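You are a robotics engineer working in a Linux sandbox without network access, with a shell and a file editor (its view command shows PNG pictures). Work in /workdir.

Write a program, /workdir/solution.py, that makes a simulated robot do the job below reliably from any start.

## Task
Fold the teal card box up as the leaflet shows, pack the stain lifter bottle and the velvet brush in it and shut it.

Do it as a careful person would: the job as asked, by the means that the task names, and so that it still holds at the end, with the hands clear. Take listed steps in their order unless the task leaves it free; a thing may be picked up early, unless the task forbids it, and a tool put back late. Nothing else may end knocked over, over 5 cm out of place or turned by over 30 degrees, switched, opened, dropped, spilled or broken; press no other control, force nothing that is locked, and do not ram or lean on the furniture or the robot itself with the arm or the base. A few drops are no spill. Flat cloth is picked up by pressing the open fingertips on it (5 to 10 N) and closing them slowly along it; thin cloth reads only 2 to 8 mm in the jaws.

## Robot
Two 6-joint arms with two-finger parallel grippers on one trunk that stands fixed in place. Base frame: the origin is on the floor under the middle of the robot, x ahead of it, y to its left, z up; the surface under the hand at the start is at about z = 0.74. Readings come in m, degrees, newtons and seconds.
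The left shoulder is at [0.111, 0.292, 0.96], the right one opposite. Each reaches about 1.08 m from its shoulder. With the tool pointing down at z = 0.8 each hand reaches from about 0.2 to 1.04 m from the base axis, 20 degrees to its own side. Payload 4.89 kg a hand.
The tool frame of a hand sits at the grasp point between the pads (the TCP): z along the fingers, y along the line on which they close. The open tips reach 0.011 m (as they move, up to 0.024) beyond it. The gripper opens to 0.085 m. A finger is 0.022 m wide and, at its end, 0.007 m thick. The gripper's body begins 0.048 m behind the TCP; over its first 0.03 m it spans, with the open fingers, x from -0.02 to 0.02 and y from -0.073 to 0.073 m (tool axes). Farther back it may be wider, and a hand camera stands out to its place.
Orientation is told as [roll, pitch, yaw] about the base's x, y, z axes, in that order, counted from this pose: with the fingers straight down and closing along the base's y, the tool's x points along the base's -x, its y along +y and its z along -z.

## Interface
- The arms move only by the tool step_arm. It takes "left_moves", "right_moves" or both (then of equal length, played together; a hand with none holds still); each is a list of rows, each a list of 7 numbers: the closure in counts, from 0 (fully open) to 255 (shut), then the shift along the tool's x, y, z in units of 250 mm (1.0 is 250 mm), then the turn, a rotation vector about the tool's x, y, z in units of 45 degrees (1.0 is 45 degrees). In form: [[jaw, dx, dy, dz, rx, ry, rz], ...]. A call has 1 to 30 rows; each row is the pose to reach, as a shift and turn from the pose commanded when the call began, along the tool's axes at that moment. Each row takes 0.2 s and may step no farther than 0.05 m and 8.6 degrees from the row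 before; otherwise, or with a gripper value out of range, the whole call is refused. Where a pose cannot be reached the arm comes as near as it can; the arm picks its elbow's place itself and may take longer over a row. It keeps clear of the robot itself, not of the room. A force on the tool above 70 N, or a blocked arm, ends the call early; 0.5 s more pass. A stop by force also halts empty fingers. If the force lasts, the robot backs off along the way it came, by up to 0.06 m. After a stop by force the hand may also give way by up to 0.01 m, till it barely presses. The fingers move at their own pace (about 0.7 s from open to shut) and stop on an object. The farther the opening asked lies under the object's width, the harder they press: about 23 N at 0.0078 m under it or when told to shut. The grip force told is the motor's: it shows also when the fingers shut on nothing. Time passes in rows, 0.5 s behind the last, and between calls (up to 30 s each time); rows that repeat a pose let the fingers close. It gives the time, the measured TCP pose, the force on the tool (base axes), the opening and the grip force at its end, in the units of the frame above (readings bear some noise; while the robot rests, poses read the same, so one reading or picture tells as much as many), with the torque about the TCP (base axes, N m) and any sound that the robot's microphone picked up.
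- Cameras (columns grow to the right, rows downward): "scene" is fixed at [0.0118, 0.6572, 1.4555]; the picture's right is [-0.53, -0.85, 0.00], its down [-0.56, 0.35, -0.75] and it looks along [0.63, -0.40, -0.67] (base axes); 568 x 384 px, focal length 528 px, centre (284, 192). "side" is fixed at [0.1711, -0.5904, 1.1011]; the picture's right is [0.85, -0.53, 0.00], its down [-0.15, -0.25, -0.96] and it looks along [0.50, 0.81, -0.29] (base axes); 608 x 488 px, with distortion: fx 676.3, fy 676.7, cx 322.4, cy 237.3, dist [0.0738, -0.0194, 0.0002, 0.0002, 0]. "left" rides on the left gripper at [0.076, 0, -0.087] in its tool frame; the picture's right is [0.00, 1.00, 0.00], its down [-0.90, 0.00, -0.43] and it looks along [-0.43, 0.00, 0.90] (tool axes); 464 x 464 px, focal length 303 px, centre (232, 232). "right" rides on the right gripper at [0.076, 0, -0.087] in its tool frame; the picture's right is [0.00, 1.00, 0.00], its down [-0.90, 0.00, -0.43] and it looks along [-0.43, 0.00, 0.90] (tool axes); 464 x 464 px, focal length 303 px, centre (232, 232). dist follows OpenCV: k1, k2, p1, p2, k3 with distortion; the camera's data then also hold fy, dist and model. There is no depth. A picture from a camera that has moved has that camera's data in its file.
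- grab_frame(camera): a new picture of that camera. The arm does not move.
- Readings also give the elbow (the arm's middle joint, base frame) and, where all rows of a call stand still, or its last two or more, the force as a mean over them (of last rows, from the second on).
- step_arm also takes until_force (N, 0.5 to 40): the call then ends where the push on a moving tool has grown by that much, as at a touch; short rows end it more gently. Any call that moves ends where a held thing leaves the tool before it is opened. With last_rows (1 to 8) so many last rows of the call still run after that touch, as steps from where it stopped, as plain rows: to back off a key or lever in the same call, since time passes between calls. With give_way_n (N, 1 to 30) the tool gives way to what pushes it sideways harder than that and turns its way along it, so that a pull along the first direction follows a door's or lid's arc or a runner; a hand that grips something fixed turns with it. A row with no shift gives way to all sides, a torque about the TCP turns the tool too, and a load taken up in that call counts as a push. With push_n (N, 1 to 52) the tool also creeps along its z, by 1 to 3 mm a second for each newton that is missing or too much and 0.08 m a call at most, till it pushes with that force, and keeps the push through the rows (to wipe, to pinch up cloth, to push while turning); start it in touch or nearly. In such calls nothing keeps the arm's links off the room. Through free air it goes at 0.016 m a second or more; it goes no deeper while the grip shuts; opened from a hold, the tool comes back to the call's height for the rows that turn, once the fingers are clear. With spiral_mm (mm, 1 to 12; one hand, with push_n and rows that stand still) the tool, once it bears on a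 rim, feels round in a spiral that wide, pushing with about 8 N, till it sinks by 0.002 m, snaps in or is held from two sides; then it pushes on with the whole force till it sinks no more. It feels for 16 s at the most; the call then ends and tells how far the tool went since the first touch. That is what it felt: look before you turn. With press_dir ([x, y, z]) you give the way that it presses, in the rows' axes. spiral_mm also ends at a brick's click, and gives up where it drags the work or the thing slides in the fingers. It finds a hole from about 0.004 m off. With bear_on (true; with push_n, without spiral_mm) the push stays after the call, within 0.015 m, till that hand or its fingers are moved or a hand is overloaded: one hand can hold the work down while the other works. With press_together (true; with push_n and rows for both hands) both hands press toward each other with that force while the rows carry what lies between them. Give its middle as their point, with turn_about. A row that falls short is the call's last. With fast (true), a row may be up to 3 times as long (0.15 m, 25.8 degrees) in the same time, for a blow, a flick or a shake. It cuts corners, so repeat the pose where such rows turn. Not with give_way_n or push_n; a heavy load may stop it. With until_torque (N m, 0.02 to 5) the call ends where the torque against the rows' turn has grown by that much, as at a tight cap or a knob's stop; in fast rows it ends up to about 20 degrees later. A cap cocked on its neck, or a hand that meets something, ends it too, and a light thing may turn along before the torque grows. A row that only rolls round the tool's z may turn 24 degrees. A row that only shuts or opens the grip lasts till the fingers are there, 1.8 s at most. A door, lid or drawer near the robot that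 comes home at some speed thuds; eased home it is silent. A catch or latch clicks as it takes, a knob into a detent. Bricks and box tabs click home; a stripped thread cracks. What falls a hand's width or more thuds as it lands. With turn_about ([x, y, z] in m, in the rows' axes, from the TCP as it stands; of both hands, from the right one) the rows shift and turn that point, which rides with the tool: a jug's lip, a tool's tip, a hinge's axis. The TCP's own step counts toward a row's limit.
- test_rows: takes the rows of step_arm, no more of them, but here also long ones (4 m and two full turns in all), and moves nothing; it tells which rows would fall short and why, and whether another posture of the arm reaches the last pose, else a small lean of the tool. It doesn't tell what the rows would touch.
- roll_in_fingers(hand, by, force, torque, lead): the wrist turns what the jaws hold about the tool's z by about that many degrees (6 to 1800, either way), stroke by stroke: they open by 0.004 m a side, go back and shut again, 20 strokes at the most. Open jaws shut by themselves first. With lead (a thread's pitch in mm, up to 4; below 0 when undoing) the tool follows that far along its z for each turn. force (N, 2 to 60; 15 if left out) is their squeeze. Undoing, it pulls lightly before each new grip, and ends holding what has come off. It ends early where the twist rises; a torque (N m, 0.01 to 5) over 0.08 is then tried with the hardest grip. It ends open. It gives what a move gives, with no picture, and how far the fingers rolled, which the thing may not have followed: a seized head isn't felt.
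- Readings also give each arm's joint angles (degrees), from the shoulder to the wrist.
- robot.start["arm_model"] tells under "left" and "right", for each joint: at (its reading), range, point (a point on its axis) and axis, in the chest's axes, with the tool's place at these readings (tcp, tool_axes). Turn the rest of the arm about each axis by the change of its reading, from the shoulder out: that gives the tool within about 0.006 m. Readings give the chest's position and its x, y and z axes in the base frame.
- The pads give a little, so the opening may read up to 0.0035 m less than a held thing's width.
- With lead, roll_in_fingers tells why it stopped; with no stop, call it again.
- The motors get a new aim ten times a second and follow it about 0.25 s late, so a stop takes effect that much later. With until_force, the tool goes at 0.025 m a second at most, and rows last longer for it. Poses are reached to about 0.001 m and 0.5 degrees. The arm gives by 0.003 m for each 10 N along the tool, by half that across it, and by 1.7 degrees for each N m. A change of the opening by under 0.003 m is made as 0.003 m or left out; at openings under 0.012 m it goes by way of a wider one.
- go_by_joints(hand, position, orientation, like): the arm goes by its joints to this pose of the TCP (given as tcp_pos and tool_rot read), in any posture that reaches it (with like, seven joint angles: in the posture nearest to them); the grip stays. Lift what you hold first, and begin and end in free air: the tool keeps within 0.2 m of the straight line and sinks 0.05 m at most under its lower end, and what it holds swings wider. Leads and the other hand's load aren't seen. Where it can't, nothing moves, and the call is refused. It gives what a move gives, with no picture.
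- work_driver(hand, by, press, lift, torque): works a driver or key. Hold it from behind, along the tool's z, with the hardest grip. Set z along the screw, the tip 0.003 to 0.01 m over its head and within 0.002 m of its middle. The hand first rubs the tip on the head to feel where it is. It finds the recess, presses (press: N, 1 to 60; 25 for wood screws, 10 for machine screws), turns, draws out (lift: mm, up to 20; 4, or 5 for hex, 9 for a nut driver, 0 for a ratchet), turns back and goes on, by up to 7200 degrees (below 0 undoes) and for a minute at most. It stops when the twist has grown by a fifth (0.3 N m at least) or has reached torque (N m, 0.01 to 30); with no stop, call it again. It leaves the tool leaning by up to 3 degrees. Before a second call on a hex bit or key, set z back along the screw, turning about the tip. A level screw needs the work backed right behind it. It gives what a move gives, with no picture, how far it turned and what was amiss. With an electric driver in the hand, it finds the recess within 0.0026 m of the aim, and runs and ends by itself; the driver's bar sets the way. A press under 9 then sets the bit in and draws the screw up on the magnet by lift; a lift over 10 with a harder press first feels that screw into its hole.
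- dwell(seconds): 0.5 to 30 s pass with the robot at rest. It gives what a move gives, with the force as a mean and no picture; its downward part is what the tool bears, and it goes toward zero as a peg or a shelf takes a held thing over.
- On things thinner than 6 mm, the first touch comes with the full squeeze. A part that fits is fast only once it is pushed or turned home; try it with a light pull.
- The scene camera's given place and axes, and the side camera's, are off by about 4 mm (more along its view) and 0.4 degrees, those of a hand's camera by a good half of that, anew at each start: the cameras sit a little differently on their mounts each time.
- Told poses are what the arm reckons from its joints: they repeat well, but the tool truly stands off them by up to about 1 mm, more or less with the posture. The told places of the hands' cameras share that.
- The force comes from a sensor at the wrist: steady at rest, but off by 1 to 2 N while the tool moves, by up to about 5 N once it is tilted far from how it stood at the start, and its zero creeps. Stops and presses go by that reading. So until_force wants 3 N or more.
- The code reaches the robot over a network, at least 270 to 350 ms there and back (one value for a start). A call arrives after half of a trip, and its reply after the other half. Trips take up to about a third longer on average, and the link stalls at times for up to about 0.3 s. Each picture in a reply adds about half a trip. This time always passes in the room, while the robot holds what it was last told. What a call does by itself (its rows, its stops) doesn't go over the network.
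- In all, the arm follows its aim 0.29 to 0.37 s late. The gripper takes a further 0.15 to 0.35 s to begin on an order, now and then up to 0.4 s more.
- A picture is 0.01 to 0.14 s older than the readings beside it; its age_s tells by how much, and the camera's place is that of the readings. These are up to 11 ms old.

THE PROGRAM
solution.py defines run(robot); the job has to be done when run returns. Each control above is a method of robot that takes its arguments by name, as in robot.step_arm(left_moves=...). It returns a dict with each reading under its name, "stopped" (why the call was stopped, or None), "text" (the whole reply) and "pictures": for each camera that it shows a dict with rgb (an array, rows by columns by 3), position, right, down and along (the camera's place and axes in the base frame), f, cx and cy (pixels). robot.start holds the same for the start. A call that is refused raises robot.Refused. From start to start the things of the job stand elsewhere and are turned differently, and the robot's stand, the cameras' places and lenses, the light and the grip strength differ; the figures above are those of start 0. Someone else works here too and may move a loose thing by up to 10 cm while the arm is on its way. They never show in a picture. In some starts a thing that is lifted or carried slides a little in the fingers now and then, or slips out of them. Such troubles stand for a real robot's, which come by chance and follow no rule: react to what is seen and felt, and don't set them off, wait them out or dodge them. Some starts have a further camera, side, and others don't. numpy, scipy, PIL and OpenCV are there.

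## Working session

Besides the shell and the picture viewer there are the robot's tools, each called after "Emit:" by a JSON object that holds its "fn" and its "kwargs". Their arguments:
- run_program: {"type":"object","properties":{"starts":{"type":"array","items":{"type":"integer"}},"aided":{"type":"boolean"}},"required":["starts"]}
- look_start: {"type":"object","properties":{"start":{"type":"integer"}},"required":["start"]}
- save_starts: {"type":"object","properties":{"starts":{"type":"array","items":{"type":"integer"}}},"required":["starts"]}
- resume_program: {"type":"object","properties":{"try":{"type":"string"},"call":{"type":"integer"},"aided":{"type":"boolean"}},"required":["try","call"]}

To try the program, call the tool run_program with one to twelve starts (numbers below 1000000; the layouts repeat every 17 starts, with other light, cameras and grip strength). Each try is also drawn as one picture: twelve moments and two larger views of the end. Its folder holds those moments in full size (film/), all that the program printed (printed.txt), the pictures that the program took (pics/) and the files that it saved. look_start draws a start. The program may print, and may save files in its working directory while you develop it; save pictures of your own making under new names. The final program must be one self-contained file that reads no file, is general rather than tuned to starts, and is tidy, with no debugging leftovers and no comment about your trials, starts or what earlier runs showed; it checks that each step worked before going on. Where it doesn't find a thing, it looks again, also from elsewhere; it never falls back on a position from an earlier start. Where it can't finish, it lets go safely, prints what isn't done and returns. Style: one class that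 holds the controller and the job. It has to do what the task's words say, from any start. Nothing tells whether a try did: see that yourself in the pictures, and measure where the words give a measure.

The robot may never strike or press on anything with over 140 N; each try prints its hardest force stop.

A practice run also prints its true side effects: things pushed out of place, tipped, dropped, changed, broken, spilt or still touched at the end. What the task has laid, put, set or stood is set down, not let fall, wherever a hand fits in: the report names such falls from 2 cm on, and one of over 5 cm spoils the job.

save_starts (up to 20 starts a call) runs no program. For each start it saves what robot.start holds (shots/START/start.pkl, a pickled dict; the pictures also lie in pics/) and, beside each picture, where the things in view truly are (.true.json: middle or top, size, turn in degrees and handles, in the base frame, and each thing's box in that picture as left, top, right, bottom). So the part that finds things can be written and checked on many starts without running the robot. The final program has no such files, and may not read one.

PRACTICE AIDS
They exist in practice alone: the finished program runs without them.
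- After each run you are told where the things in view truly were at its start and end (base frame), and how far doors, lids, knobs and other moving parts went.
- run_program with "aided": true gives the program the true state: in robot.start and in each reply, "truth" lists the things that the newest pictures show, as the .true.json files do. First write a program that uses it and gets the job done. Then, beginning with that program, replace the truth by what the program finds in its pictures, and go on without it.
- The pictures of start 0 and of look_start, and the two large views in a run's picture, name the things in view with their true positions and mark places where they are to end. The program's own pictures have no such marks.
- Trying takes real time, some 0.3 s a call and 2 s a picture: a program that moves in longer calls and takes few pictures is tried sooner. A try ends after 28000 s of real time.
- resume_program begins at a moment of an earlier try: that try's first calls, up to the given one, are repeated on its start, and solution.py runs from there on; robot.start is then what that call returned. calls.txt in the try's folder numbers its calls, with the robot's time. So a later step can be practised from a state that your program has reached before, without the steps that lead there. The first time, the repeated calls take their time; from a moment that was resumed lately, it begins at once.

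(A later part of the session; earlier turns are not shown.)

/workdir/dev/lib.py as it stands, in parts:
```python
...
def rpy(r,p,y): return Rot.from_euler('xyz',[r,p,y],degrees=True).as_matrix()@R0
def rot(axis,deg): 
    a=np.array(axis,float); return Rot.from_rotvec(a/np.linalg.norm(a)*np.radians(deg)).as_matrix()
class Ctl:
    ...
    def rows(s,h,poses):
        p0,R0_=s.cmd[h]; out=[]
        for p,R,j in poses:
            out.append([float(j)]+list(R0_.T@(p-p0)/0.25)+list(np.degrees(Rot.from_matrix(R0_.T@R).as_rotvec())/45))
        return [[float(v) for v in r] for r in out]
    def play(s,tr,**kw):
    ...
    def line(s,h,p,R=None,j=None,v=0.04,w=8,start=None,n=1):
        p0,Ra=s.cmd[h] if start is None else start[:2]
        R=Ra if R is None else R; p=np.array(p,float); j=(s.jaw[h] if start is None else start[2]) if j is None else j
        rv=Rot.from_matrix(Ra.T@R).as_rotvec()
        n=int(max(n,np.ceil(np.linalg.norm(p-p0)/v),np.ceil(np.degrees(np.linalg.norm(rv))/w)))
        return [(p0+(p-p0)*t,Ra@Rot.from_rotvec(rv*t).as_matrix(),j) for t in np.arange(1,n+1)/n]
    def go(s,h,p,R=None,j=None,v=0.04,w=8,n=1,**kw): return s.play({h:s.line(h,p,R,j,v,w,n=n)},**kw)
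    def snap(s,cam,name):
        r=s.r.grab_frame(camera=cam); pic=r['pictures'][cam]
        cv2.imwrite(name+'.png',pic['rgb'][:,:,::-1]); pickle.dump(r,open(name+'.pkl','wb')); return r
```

View /workdir/dev/a.png

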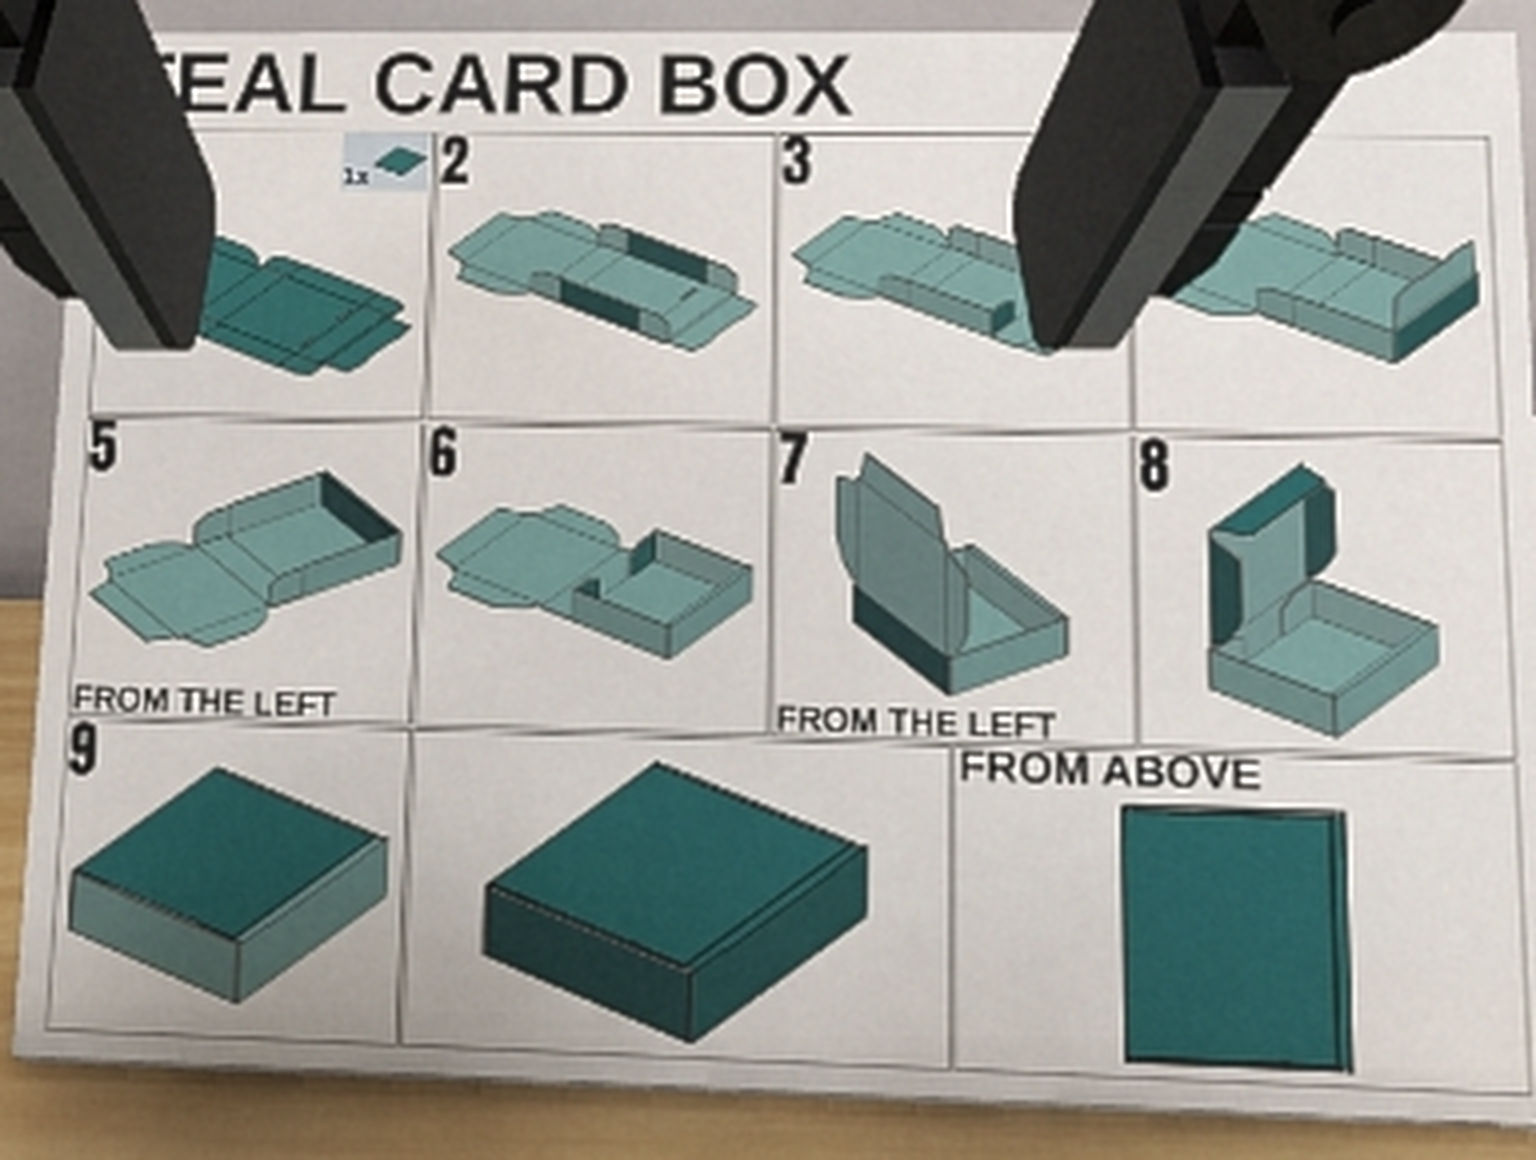

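View /workdir/dev/b.png

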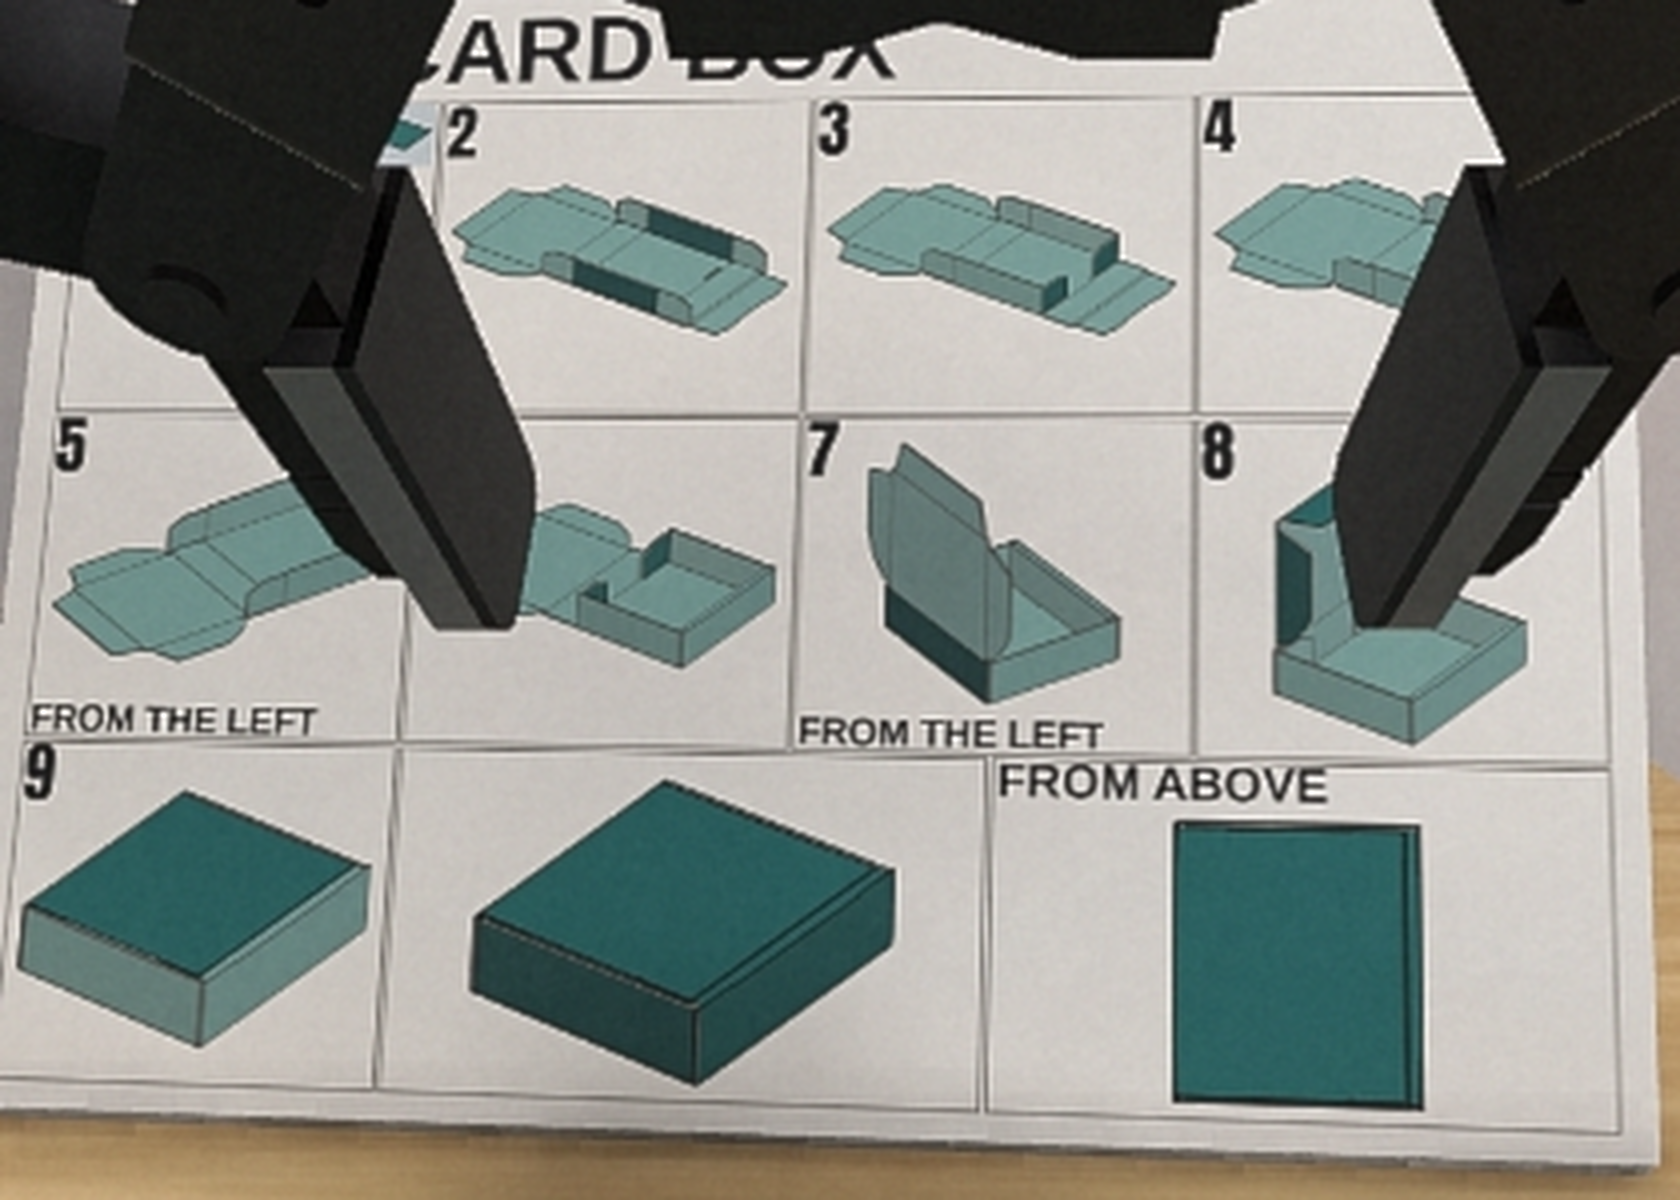

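```bash
cd /workdir; cat > dev/e2.py <<'E'
def run(robot):
    c=Ctl(robot)
    def test(h,p,R):
        tr=c.line(h,p,R,v=0.02,w=5)
        tr=tr[-30:] 
        r=robot.test_rows(**{h+'_moves':c.rows(h,tr)}); return r['text']
    c.play({'left':c.line('left',[0.55,0.25,0.95],rpy(0,0,0),255),'right':c.line('right',[0.55,-0.15,0.95],rpy(0,0,0),255)})
    for yl in (0,90,-90):
        for yr in (0,90,-90):
            for tilt in (0,20,35):
                c.play({'left':c.line('left',[0.55,0.15,0.95],rot([1,0,0],-tilt)@rpy(0,0,yl)),'right':c.line('right',[0.55,-0.2,0.95],rot([1,0,0],tilt)@rpy(0,0,yr))})
                print(yl,yr,tilt,test('right',[0.55,0.15,0.95],None))
    # right camera looks at the left hand
    c.play({'left':c.line('left',[0.6,0.2,0.9],rpy(0,0,0)),'right':c.line('right',[0.6,-0.1,0.95],rot([1,0,0],65)@rpy(0,0,90))})
    for k,(y,j) in enumerate([(0,255),(0,0),(90,0),(90,255),(90,128),(-90,255),(-180,255)]):
        c.go('left',[0.6,0.2,0.9],rpy(0,0,y),j,n=6); r=c.snap('right',f'g{k}'); print(k,r['left_finger_gap'])
E
cat dev/lib.py dev/e2.py > solution.py
```

```text
(no output)
```

Emit:
{"fn": "run_program", "kwargs": {"starts": [0]}}

```text
start 0: the program crashed; ended at 88 s after 58 calls; force stops 0; side effects: none; picture: runs/003_start0/film.png
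truly, at the start (base frame, m): teal card box middle [0.65, 0.086, 0.741], turned 17.0 degrees; stain lifter bottle middle [0.695, 0.559, 0.75], turned 1.0 degrees; teal card box inside top [0.65, 0.088, 0.743], turned 17.0 degrees; velvet brush middle [0.54, -0.133, 0.751], turned -81.0 degrees; teal card box lid flap middle [0.564, 0.368, 0.741], turned to 0.0 degrees (shut 90.0, open 0.0); teal card box left front ear middle [0.571, -0.048, 0.741], turned to -0.0 degrees (shut 90.0, open 0.0); teal card box right lid wing middle [0.691, 0.312, 0.741], turned to 0.0 degrees (shut 90.0, open 0.0); teal card box lid middle [0.591, 0.278, 0.741], turned to 0.0 degrees (shut 90.0, open 0.0); scrap tray middle [0.535, 0.715, 0.755], turned -90.0 degrees; teal card box inner wall middle [0.696, -0.065, 0.741], turned to 0.0 degrees (shut 90.0, open 0.0); teal card box wall top middle [0.689, -0.039, 0.741], turned to -0.0 degrees (shut 90.0, open 0.0); teal card box left side middle [0.54, 0.052, 0.741], turned to 0.0 degrees (shut 90.0, open 0.0); teal card box front wall middle [0.681, -0.013, 0.741], turned to -0.0 degrees (shut 90.0, open 0.0); screw button middle [0.655, 0.857, 0.935], turned -90.0 degrees; teal card box left lid wing middle [0.49, 0.25, 0.741], turned to 0.0 degrees (shut 90.0, open 0.0); teal card box right back ear middle [0.731, 0.218, 0.741], turned to 0.0 degrees (shut 90.0, open 0.0)
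truly, at the end (base frame, m): teal card box middle [0.65, 0.086, 0.741], turned 17.0 degrees; stain lifter bottle middle [0.695, 0.559, 0.75], turned 1.0 degrees; teal card box inside top [0.65, 0.088, 0.743], turned 17.0 degrees; velvet brush middle [0.54, -0.133, 0.751], turned -81.0 degrees; teal card box back wall middle [0.62, 0.185, 0.741], turned to -0.0 degrees (shut 90.0, open 0.0); teal card box lid middle [0.591, 0.278, 0.741], turned to 0.0 degrees (shut 90.0, open 0.0); teal card box left back ear middle [0.51, 0.15, 0.741], turned to 0.0 degrees (shut 90.0, open 0.0); teal card box left lid wing middle [0.49, 0.25, 0.741], turned to 0.0 degrees (shut 90.0, open 0.0); teal card box right back ear middle [0.731, 0.218, 0.741], turned to 0.0 degrees (shut 90.0, open 0.0); teal card box right lid wing middle [0.691, 0.312, 0.741], turned to 0.0 degrees (shut 90.0, open 0.0); teal card box left front ear middle [0.571, -0.048, 0.741], turned to -0.0 degrees (shut 90.0, open 0.0); teal card box left side middle [0.54, 0.052, 0.741], turned to 0.0 degrees (shut 90.0, open 0.0); teal card box inner wall middle [0.696, -0.065, 0.741], turned to 0.0 degrees (shut 90.0, open 0.0); teal card box lid flap middle [0.564, 0.368, 0.741], turned to 0.0 degrees (shut 90.0, open 0.0); teal card box wall top middle [0.689, -0.039, 0.741], turned to -0.0 degrees (shut 90.0, open 0.0); teal card box right side middle [0.761, 0.12, 0.741], turned to 0.0 degrees (shut 90.0, open 0.0)
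truly, parts that move: teal card box lid flap turns from 90 (shut) to 0 (open) degrees: 0 at the start, 0 to 0 on the way, 0 at the end; teal card box left front ear turns from 90 (shut) to 0 (open) degrees: -0 at the start, -0 to -0 on the way, -0 at the end; teal card box right lid wing turns from 90 (shut) to 0 (open) degrees: 0 at the start, 0 to 0 on the way, 0 at the end; teal card box lid turns from 90 (shut) to 0 (open) degrees: 0 at the start, 0 to 0 on the way, 0 at the end; teal card box inner wall turns from 90 (shut) to 0 (open) degrees: 0 at the start, 0 to 0 on the way, 0 at the end; teal card box wall top turns from 90 (shut) to 0 (open) degrees: -0 at the start, -0 to -0 on the way, -0 at the end; teal card box left side turns from 90 (shut) to 0 (open) degrees: 0 at the start, 0 to 0 on the way, 0 at the end; teal card box front wall turns from 90 (shut) to 0 (open) degrees: -0 at the start, -0 to -0 on the way, -0 at the end
y row is in reach
90 0 0 right hand would fall short: row 15, 16, 17, 18 (row 15: the arm would meet the other arm; short by 0.022 m and 0.0 degrees; no clear posture reaches the last pose from here; it does with the tool turned by [21.0, 21.0, 0.0] degrees about the base axes)
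90 0 20 every row is in reach
90 0 35 every row is in reach
90 90 0 right hand would fall short: row 15, 16, 17, 18 (row 15: the arm would meet the other arm; short by 0.022 m and 0.0 degrees; no clear posture reaches the last pose from here; it does with the tool turned by [21.0, 21.0, 0.0] degrees about the base axes)
90 90 20 every row is in reach
90 90 35 every row is in reach
90 -90 0 right hand would fall short: row 15, 16, 17, 18 (row 15: the arm would meet the other arm; short by 0.022 m and 0.0 degrees; no clear posture reaches the last pose from here; it does with the tool turned by [21.0, 21.0, 0.0] degrees about the base axes)
90 -90 20 every row is in reach
90 -90 35 every row is in reach
-90 0 0 right hand would fall short: row 15, 16, 17, 18 (row 15: the arm would meet the other arm; short by 0.022 m and 0.0 degrees; no clear posture reaches the last pose from here; it does with the tool turned by [21.0, 21.0, 0.0] degrees about the base axes)
-90 0 20 every row is in reach
-90 0 35 every row is in reach
-90 90 0 right hand would fall short: row 15, 16, 17, 18 (row 15: the arm would meet the other arm; short by 0.022 m and 0.0 degrees; no clear posture reaches the last pose from here; it does with the tool turned by [21.0, 21.0, 0.0] degrees about the base axes)
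-90 90 20 every row is in reach
-90 90 35 every row is in reach
-90 -90 0 right hand would fall short: row 15, 16, 17, 18 (row 15: the arm would meet the other arm; short by 0.022 m and 0.0 degrees; no clear posture reaches the last pose from here; it does with the tool turned by [21.0, 21.0, 0.0] degrees about the base axes)
-90 -90 20 every row is in reach
-90 -90 35 every row is in reach
Traceback (most recent call last):
  File "solution.py", line 57, in run
    c.go('left',[0.6,0.2,0.9],rpy(0,0,y),j,n=6); r=c.snap('right',f'g{k}'); print(k,r['left_finger_gap'])
                                                                                    ~^^^^^^^^^^^^^^^^^^^
KeyError: 'left_finger_gap'
```

```bash
cd /workdir; d=$(ls -d runs/* | tail -1); cat $d/printed.txt
```

```text
0 0 0 right hand would fall short: row 15, 16, 17, 18 (row 15: the arm would meet the other arm; short by 0.022 m and 0.0 degrees; no clear posture reaches the last pose from here; it does with the tool turned by [21.0, 21.0, 0.0] degrees about the base axes)
0 0 20 every row is in reach
0 0 35 every row is in reach
0 90 0 right hand would fall short: row 15, 16, 17, 18 (row 15: the arm would meet the other arm; short by 0.022 m and 0.0 degrees; no clear posture reaches the last pose from here; it does with the tool turned by [21.0, 21.0, 0.0] degrees about the base axes)
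0 90 20 every row is in reach
0 90 35 every row is in reach
0 -90 0 right hand would fall short: row 15, 16, 17, 18 (row 15: the arm would meet the other arm; short by 0.022 m and 0.0 degrees; no clear posture reaches the last pose from here; it does with the tool turned by [21.0, 21.0, 0.0] degrees about the base axes)
0 -90 20 every row is in reach
0 -90 35 every row is in reach
90 0 0 right hand would fall short: row 15, 16, 17, 18 (row 15: the arm would meet the other arm; short by 0.022 m and 0.0 degrees; no clear posture reaches the last pose from here; it does with the tool turned by [21.0, 21.0, 0.0] degrees about the base axes)
90 0 20 every row is in reach
90 0 35 every row is in reach
90 90 0 right hand would fall short: row 15, 16, 17, 18 (row 15: the arm would meet the other arm; short by 0.022 m and 0.0 degrees; no clear posture reaches the last pose from here; it does with the tool turned by [21.0, 21.0, 0.0] degrees about the base axes)
90 90 20 every row is in reach
90 90 35 every row is in reach
90 -90 0 right hand would fall short: row 15, 16, 17, 18 (row 15: the arm would meet the other arm; short by 0.022 m and 0.0 degrees; no clear posture reaches the last pose from here; it does with the tool turned by [21.0, 21.0, 0.0] degrees about the base axes)
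90 -90 20 every row is in reach
90 -90 35 every row is in reach
-90 0 0 right hand would fall short: row 15, 16, 17, 18 (row 15: the arm would meet the other arm; short by 0.022 m and 0.0 degrees; no clear posture reaches the last pose from here; it does with the tool turned by [21.0, 21.0, 0.0] degrees about the base axes)
-90 0 20 every row is in reach
-90 0 35 every row is in reach
-90 90 0 right hand would fall short: row 15, 16, 17, 18 (row 15: the arm would meet the other arm; short by 0.022 m and 0.0 degrees; no clear posture reaches the last pose from here; it does with the tool turned by [21.0, 21.0, 0.0] degrees about the base axes)
-90 90 20 every row is in reach
-90 90 35 every row is in reach
-90 -90 0 right hand would fall short: row 15, 16, 17, 18 (row 15: the arm would meet the other arm; short by 0.022 m and 0.0 degrees; no clear posture reaches the last pose from here; it does with the tool turned by [21.0, 21.0, 0.0] degrees about the base axes)
-90 -90 20 every row is in reach
-90 -90 35 every row is in reach
Traceback (most recent call last):
  File "solution.py", line 57, in run
    c.go('left',[0.6,0.2,0.9],rpy(0,0,y),j,n=6); r=c.snap('right',f'g{k}'); print(k,r['left_finger_gap'])
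                                                                                    ~^^^^^^^^^^^^^^^^^^^
KeyError: 'left_finger_gap'
```

```bash
cd /workdir; cat > dev/e2.py <<'E'
def run(robot):
    c=Ctl(robot)
    c.play({'left':c.line('left',[0.6,0.2,0.9],rpy(0,0,0)),'right':c.line('right',[0.6,-0.05,0.92],rot([1,0,0],70)@rpy(0,0,90))})
    for k,(y,j) in enumerate([(0,255),(0,0),(90,0),(90,255),(90,128),(90,200),(-90,255),(-180,255)]):
        r0=c.go('left',[0.6,0.2,0.9],rpy(0,0,y),j,n=6); r=c.snap('right',f'g{k}'); print(k,r0['left_finger_gap'],r0['left_tcp_pos'],r0['left_tool_rot'])
        pickle.dump(r0,open(f'gr{k}.pkl','wb'))
        if k in(0,2,3): c.snap('side',f's{k}'); c.snap('left',f'l{k}')
    print(r.keys()); print(r0['text'])
    for j in (0,20,40,60,80,100,120,140,160,180,200,210,220,230,240,255):
        r0=c.go('left',[0.6,0.2,0.9],None,j,n=3); print(j,r0['left_finger_gap'],r0['left_gripper_force'])
E
cat dev/lib.py dev/e2.py > solution.py
```

```text
(no output)
```

Emit:
{"fn": "run_program", "kwargs": {"starts": [0], "aided": true}}

```text
start 0: the program ran to its end; ended at 71 s after 39 calls; force stops 0; side effects: none; picture: runs/004_start0/film.png
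truly, at the start (base frame, m): teal card box middle [0.65, 0.086, 0.741], turned 17.0 degrees; stain lifter bottle middle [0.695, 0.559, 0.75], turned 1.0 degrees; teal card box inside top [0.65, 0.088, 0.743], turned 17.0 degrees; velvet brush middle [0.54, -0.133, 0.751], turned -81.0 degrees; teal card box lid flap middle [0.564, 0.368, 0.741], turned to 0.0 degrees (shut 90.0, open 0.0); teal card box left front ear middle [0.571, -0.048, 0.741], turned to -0.0 degrees (shut 90.0, open 0.0); teal card box right lid wing middle [0.691, 0.312, 0.741], turned to 0.0 degrees (shut 90.0, open 0.0); teal card box lid middle [0.591, 0.278, 0.741], turned to 0.0 degrees (shut 90.0, open 0.0); scrap tray middle [0.535, 0.715, 0.755], turned -90.0 degrees; teal card box inner wall middle [0.696, -0.065, 0.741], turned to 0.0 degrees (shut 90.0, open 0.0); teal card box wall top middle [0.689, -0.039, 0.741], turned to -0.0 degrees (shut 90.0, open 0.0); teal card box left side middle [0.54, 0.052, 0.741], turned to 0.0 degrees (shut 90.0, open 0.0); teal card box front wall middle [0.681, -0.013, 0.741], turned to -0.0 degrees (shut 90.0, open 0.0); screw button middle [0.655, 0.857, 0.935], turned -90.0 degrees; teal card box left lid wing middle [0.49, 0.25, 0.741], turned to 0.0 degrees (shut 90.0, open 0.0); teal card box right back ear middle [0.731, 0.218, 0.741], turned to 0.0 degrees (shut 90.0, open 0.0)
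truly, at the end (base frame, m): teal card box middle [0.65, 0.086, 0.741], turned 17.0 degrees; stain lifter bottle middle [0.695, 0.559, 0.75], turned 1.0 degrees; teal card box inside top [0.65, 0.088, 0.743], turned 17.0 degrees; velvet brush middle [0.54, -0.133, 0.751], turned -81.0 degrees; teal card box back wall middle [0.62, 0.185, 0.741], turned to -0.0 degrees (shut 90.0, open 0.0); teal card box lid middle [0.591, 0.278, 0.741], turned to 0.0 degrees (shut 90.0, open 0.0); teal card box left front ear middle [0.571, -0.048, 0.741], turned to -0.0 degrees (shut 90.0, open 0.0); teal card box left back ear middle [0.51, 0.15, 0.741], turned to 0.0 degrees (shut 90.0, open 0.0); teal card box front wall middle [0.681, -0.013, 0.741], turned to -0.0 degrees (shut 90.0, open 0.0); teal card box left lid wing middle [0.49, 0.25, 0.741], turned to 0.0 degrees (shut 90.0, open 0.0); teal card box wall top middle [0.689, -0.039, 0.741], turned to -0.0 degrees (shut 90.0, open 0.0); teal card box inner wall middle [0.696, -0.065, 0.741], turned to 0.0 degrees (shut 90.0, open 0.0); teal card box right back ear middle [0.731, 0.218, 0.741], turned to 0.0 degrees (shut 90.0, open 0.0); teal card box right lid wing middle [0.691, 0.312, 0.741], turned to 0.0 degrees (shut 90.0, open 0.0); teal card box left side middle [0.54, 0.052, 0.741], turned to 0.0 degrees (shut 90.0, open 0.0); teal card box lid flap middle [0.564, 0.368, 0.741], turned to 0.0 degrees (shut 90.0, open 0.0)
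truly, parts that move: teal card box lid flap turns from 90 (shut) to 0 (open) degrees: 0 at the start, 0 to 0 on the way, 0 at the end; teal card box left front ear turns from 90 (shut) to 0 (open) degrees: -0 at the start, -0 to -0 on the way, -0 at the end; teal card box right lid wing turns from 90 (shut) to 0 (open) degrees: 0 at the start, 0 to 0 on the way, 0 at the end; teal card box lid turns from 90 (shut) to 0 (open) degrees: 0 at the start, 0 to 0 on the way, 0 at the end; teal card box inner wall turns from 90 (shut) to 0 (open) degrees: 0 at the start, 0 to 0 on the way, 0 at the end; teal card box wall top turns from 90 (shut) to 0 (open) degrees: -0 at the start, -0 to -0 on the way, -0 at the end; teal card box left side turns from 90 (shut) to 0 (open) degrees: 0 at the start, 0 to 0 on the way, 0 at the end; teal card box front wall turns from 90 (shut) to 0 (open) degrees: -0 at the start, -0 to -0 on the way, -0 at the end
0 0.0 [0.5998, 0.2, 0.9005] [0.0, 0.0, -0.1]
1 0.0853 [0.5998, 0.2, 0.9005] [0.0, 0.0, -0.1]
2 0.0853 [0.5999, 0.2, 0.9006] [0.1, 0.0, 89.9]
3 0.0 [0.5999, 0.2, 0.9006] [0.0, 0.0, 89.9]
4 0.0425 [0.5999, 0.2, 0.9006] [0.0, 0.0, 89.9]
5 0.0183 [0.5999, 0.2, 0.9006] [0.0, 0.0, 89.9]
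6 0.0 [0.6, 0.2, 0.9002] [-0.1, -0.1, -89.9]
7 0.0 [0.6, 0.1999, 0.9002] [-0.2, -0.1, 179.9]
dict_keys(['stopped', 'text', 'taken', 'truth', 'pictures'])
time_s: 38.8
left_tcp_pos: [0.6, 0.1999, 0.9002]
left_tool_rot: [-0.2, -0.1, 179.9]
left_force: [0.1, 0.2, -0.3]
left_torque: [-0.05, 0.01, 0.0]
left_finger_gap: 0.0
left_gripper_force: 18.2
left_joint angles: [8.9, 19.6, 0.0, 104.2, 123.6, 90.1, -171.2]
left_elbow: [0.1998, 0.391, 1.3599]
right_tcp_pos: [0.6, -0.0499, 0.9202]
right_tool_rot: [0.7, -70.0, 89.6]
right_force: [2.8, 3.2, -2.1]
right_torque: [0.19, 0.29, 0.54]
right_finger_gap: 0.0853
right_gripper_force: 0.1
right_joint angles: [0.9, 31.4, 0.0, 114.1, 147.2, 20.0, -87.9]
right_elbow: [0.2811, -0.4088, 1.3229]
left joints allow a turn about the tool's z of: [0.0, -340.0]
chest position: [0.0001, -0.0, 0.96]
chest axes: [[1.0, 0.0, 0.0], [0.0, 1.0, 0.0], [0.0, 0.0, 1.0]]
0 0.0853 0.0
20 0.0784 0.0
40 0.0725 0.0
60 0.0651 0.2
80 0.0583 0.1
100 0.0524 0.1
120 0.0453 0.0
140 0.0381 0.1
160 0.0319 0.0
180 0.0251 0.0
200 0.018 0.0
210 0.0152 0.0
220 0.0121 0.1
230 0.0081 0.0
240 0.0053 0.0
255 0.0 17.8
```

```bash
cd /workdir; d=$(ls -d runs/* | tail -1); cat > dev/mo.py <<'E'
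import sys,cv2,numpy as np,glob,os
# mo.py out cols scale files...
out,cols,sc=sys.argv[1],int(sys.argv[2]),float(sys.argv[3])
ims=[]
for f in sys.argv[4:]:
    im=cv2.imread(f); im=cv2.resize(im,None,fx=sc,fy=sc,interpolation=cv2.INTER_CUBIC if sc>1 else cv2.INTER_AREA)
    cv2.putText(im,os.path.basename(f)[:-4],(5,18),0,0.6,(0,0,255),2); ims.append(im)
H=max(i.shape[0] for i in ims);W=max(i.shape[1] for i in ims)
ims=[np.pad(i,((0,H-i.shape[0]),(0,W-i.shape[1]),(0,0))) for i in ims]
while len(ims)%cols: ims.append(ims[0]*0)
cv2.imwrite(out,np.vstack([np.hstack(ims[k:k+cols]) for k in range(0,len(ims),cols)]))
E
python3 dev/mo.py dev/a.png 4 1.05 $d/g?.png;python3 dev/mo.py dev/b.png 3 1.05 $d/s?.png $d/l?.png
```

```text
(no output)
```

View /workdir/dev/a.png

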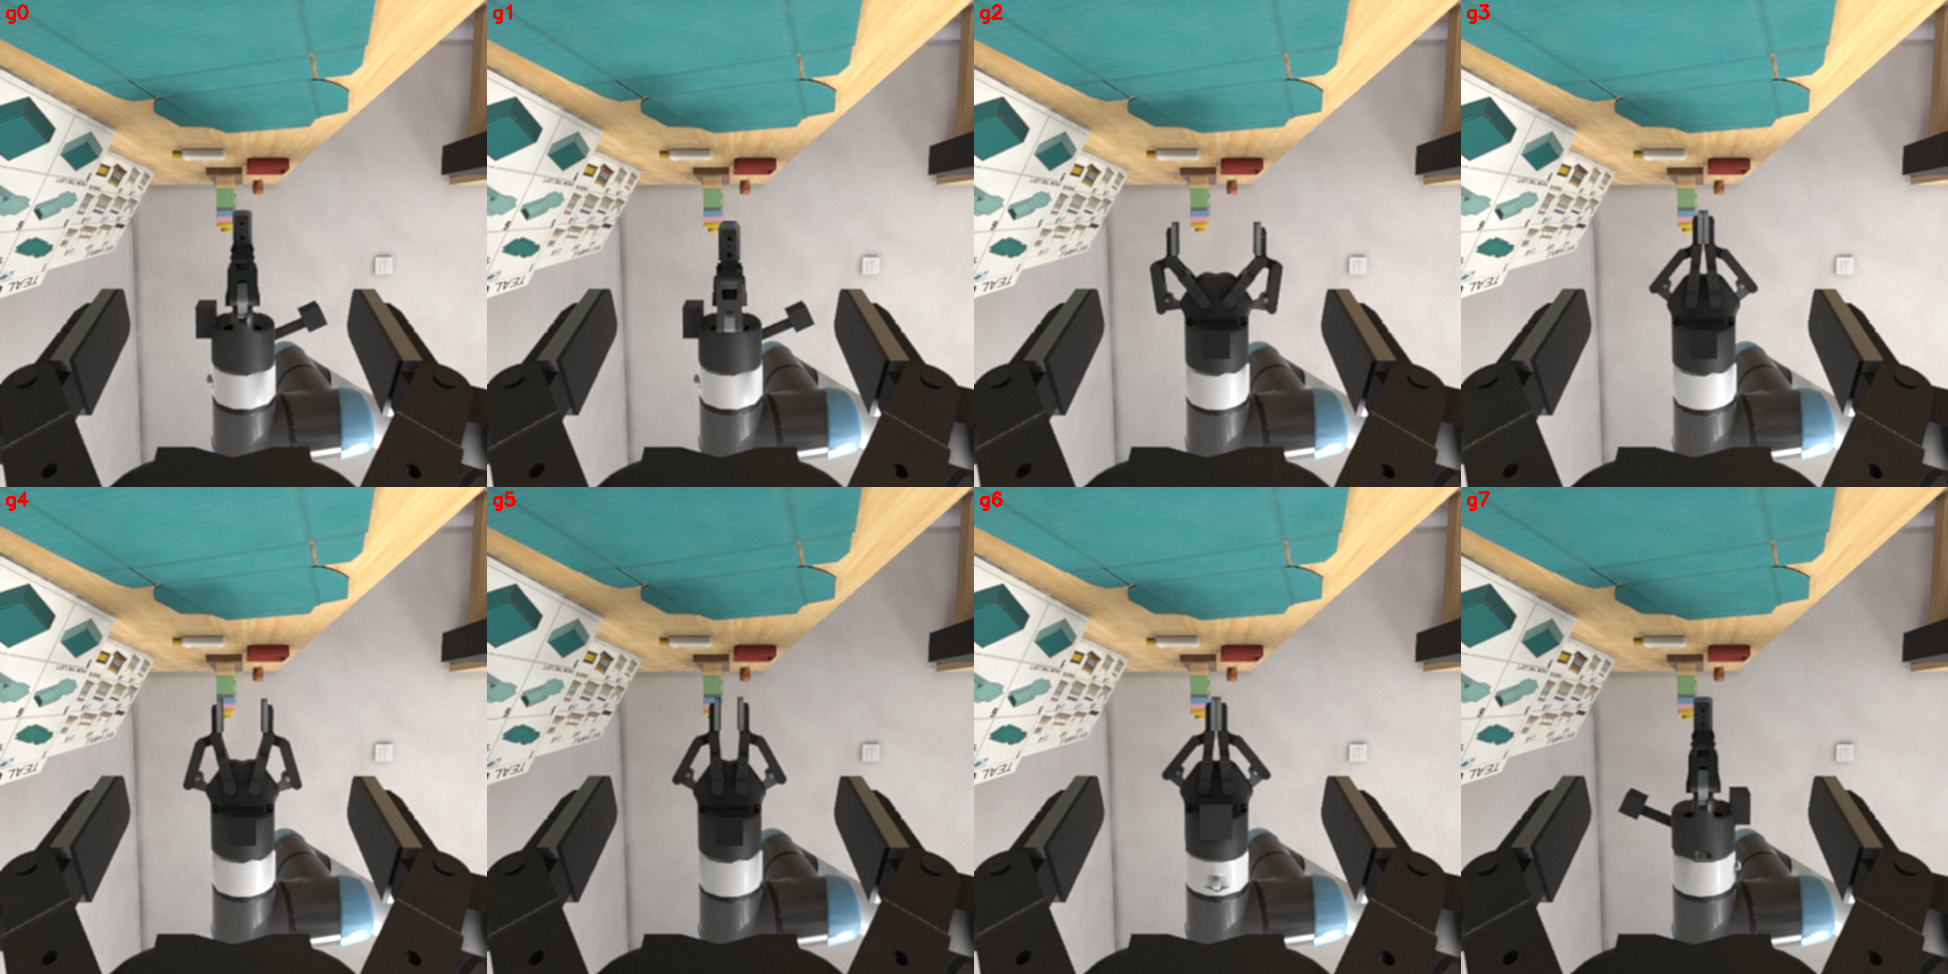

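View /workdir/dev/b.png

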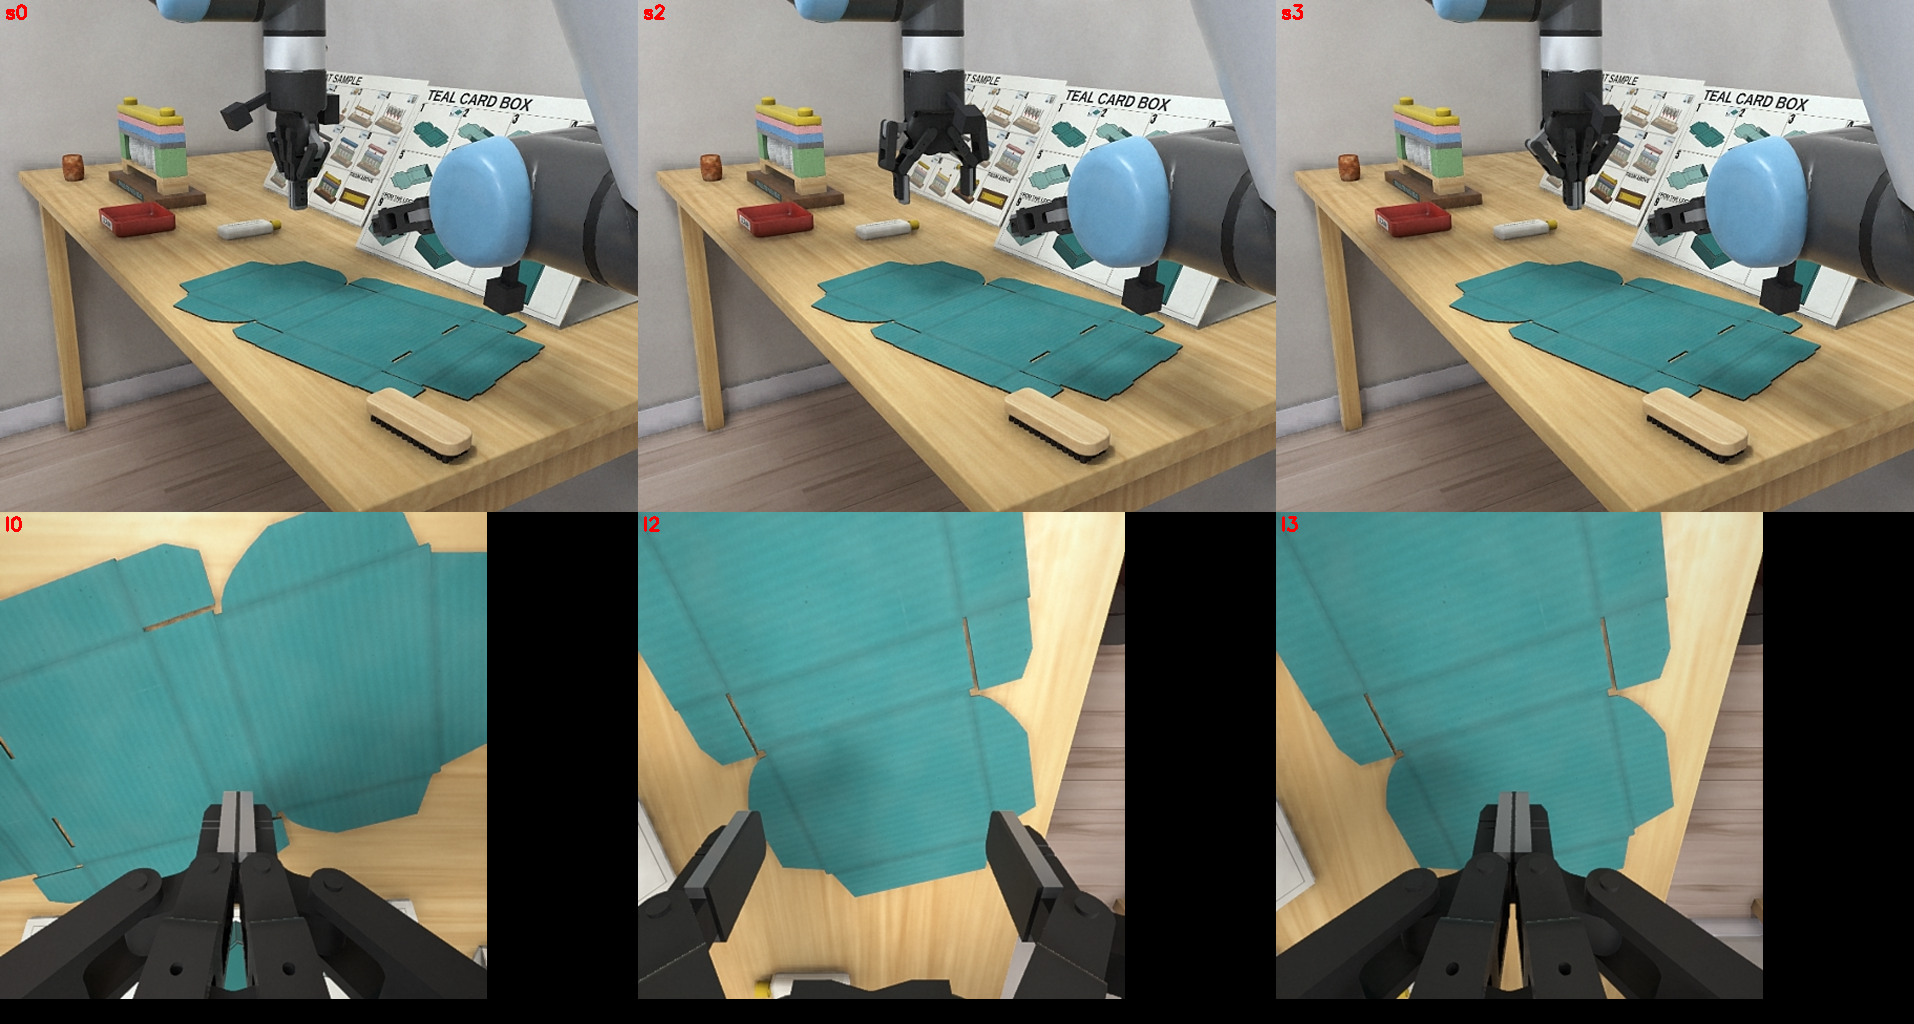

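```bash
cd /workdir; cat > dev/ortho.py <<'E'
import pickle,numpy as np,cv2,sys
PIV={'back wall':(0,79.1),'front wall':(0,-79.1),'inner wall':(0,-133.9),'wall top':(0,-127.2),'lid':(0,127),'lid flap':(0,275.1),'left side':(-91.4,0),'right side':(91.4,0),
'left lid wing':(-87,201.1),'right lid wing':(87,201.1),'left back ear':(-116,75.7),'right back ear':(116,75.7),'left front ear':(-116,-75.7),'right front ear':(116,-75.7)}
def pose(truth):
    A=[];B=[]
    for t in truth:
        n=t['name'].replace('teal card box ','')
        if n in PIV: A.append(np.array(PIV[n])/1000);B.append(t['pivot'][:2])
    A=np.array(A);B=np.array(B);a=A-A.mean(0);b=B-B.mean(0)
    th=np.arctan2((a[:,0]*b[:,1]-a[:,1]*b[:,0]).sum(),(a*b).sum())
    R=np.array([[np.cos(th),-np.sin(th)],[np.sin(th),np.cos(th)]])
    return B.mean(0)-R@A.mean(0),R,np.degrees(th)
def ortho(pic,c,R,z=0.743,s=3):
    ys,xs=np.meshgrid(np.arange(-200*s,330*s)/s,np.arange(-150*s,150*s)/s)
    P=np.stack([xs,ys],-1)/1000@R.T+c
    P=np.concatenate([P,np.full(P.shape[:2]+(1,),z)],-1)-pic['position']
    d=P@pic['along'];u=pic['cx']+pic['f']*(P@pic['right'])/d;v=pic['cy']+pic['f']*(P@pic['down'])/d
    im=cv2.remap(pic['rgb'][:,:,::-1],(u-.5).astype('f4'),(v-.5).astype('f4'),cv2.INTER_CUBIC)
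    return im
if __name__=='__main__':
    ims=[]
    for f in sys.argv[1:]:
        r=pickle.load(open(f,'rb')); c,R,th=pose(r['truth']); print(c,th)
        im=ortho(list(r['pictures'].values())[0],c,R)
        for y in range(-200,330,20):
            cv2.line(im,((y+200)*3,0),((y+200)*3,8),(0,0,255),1); cv2.putText(im,str(y),((y+200)*3-12,20),0,0.35,(0,0,255),1)
        ims.append(im)
    cv2.imwrite('dev/a.png',np.vstack(ims))
E
python3 dev/ortho.py runs/002_start4/top0.pkl runs/002_start4/top3.pkl; cp dev/a.png dev/b.png;  python3 dev/ortho.py runs/004_start0/l0.pkl runs/004_start0/l2.pkl
```

```text
[0.63217923 0.27575274] -174.64405452391284
[0.63200524 0.27568389] -174.58899707802274
[0.65000914 0.08580456] 16.98093740628076
[0.65000914 0.08580456] 16.98093740628076
```

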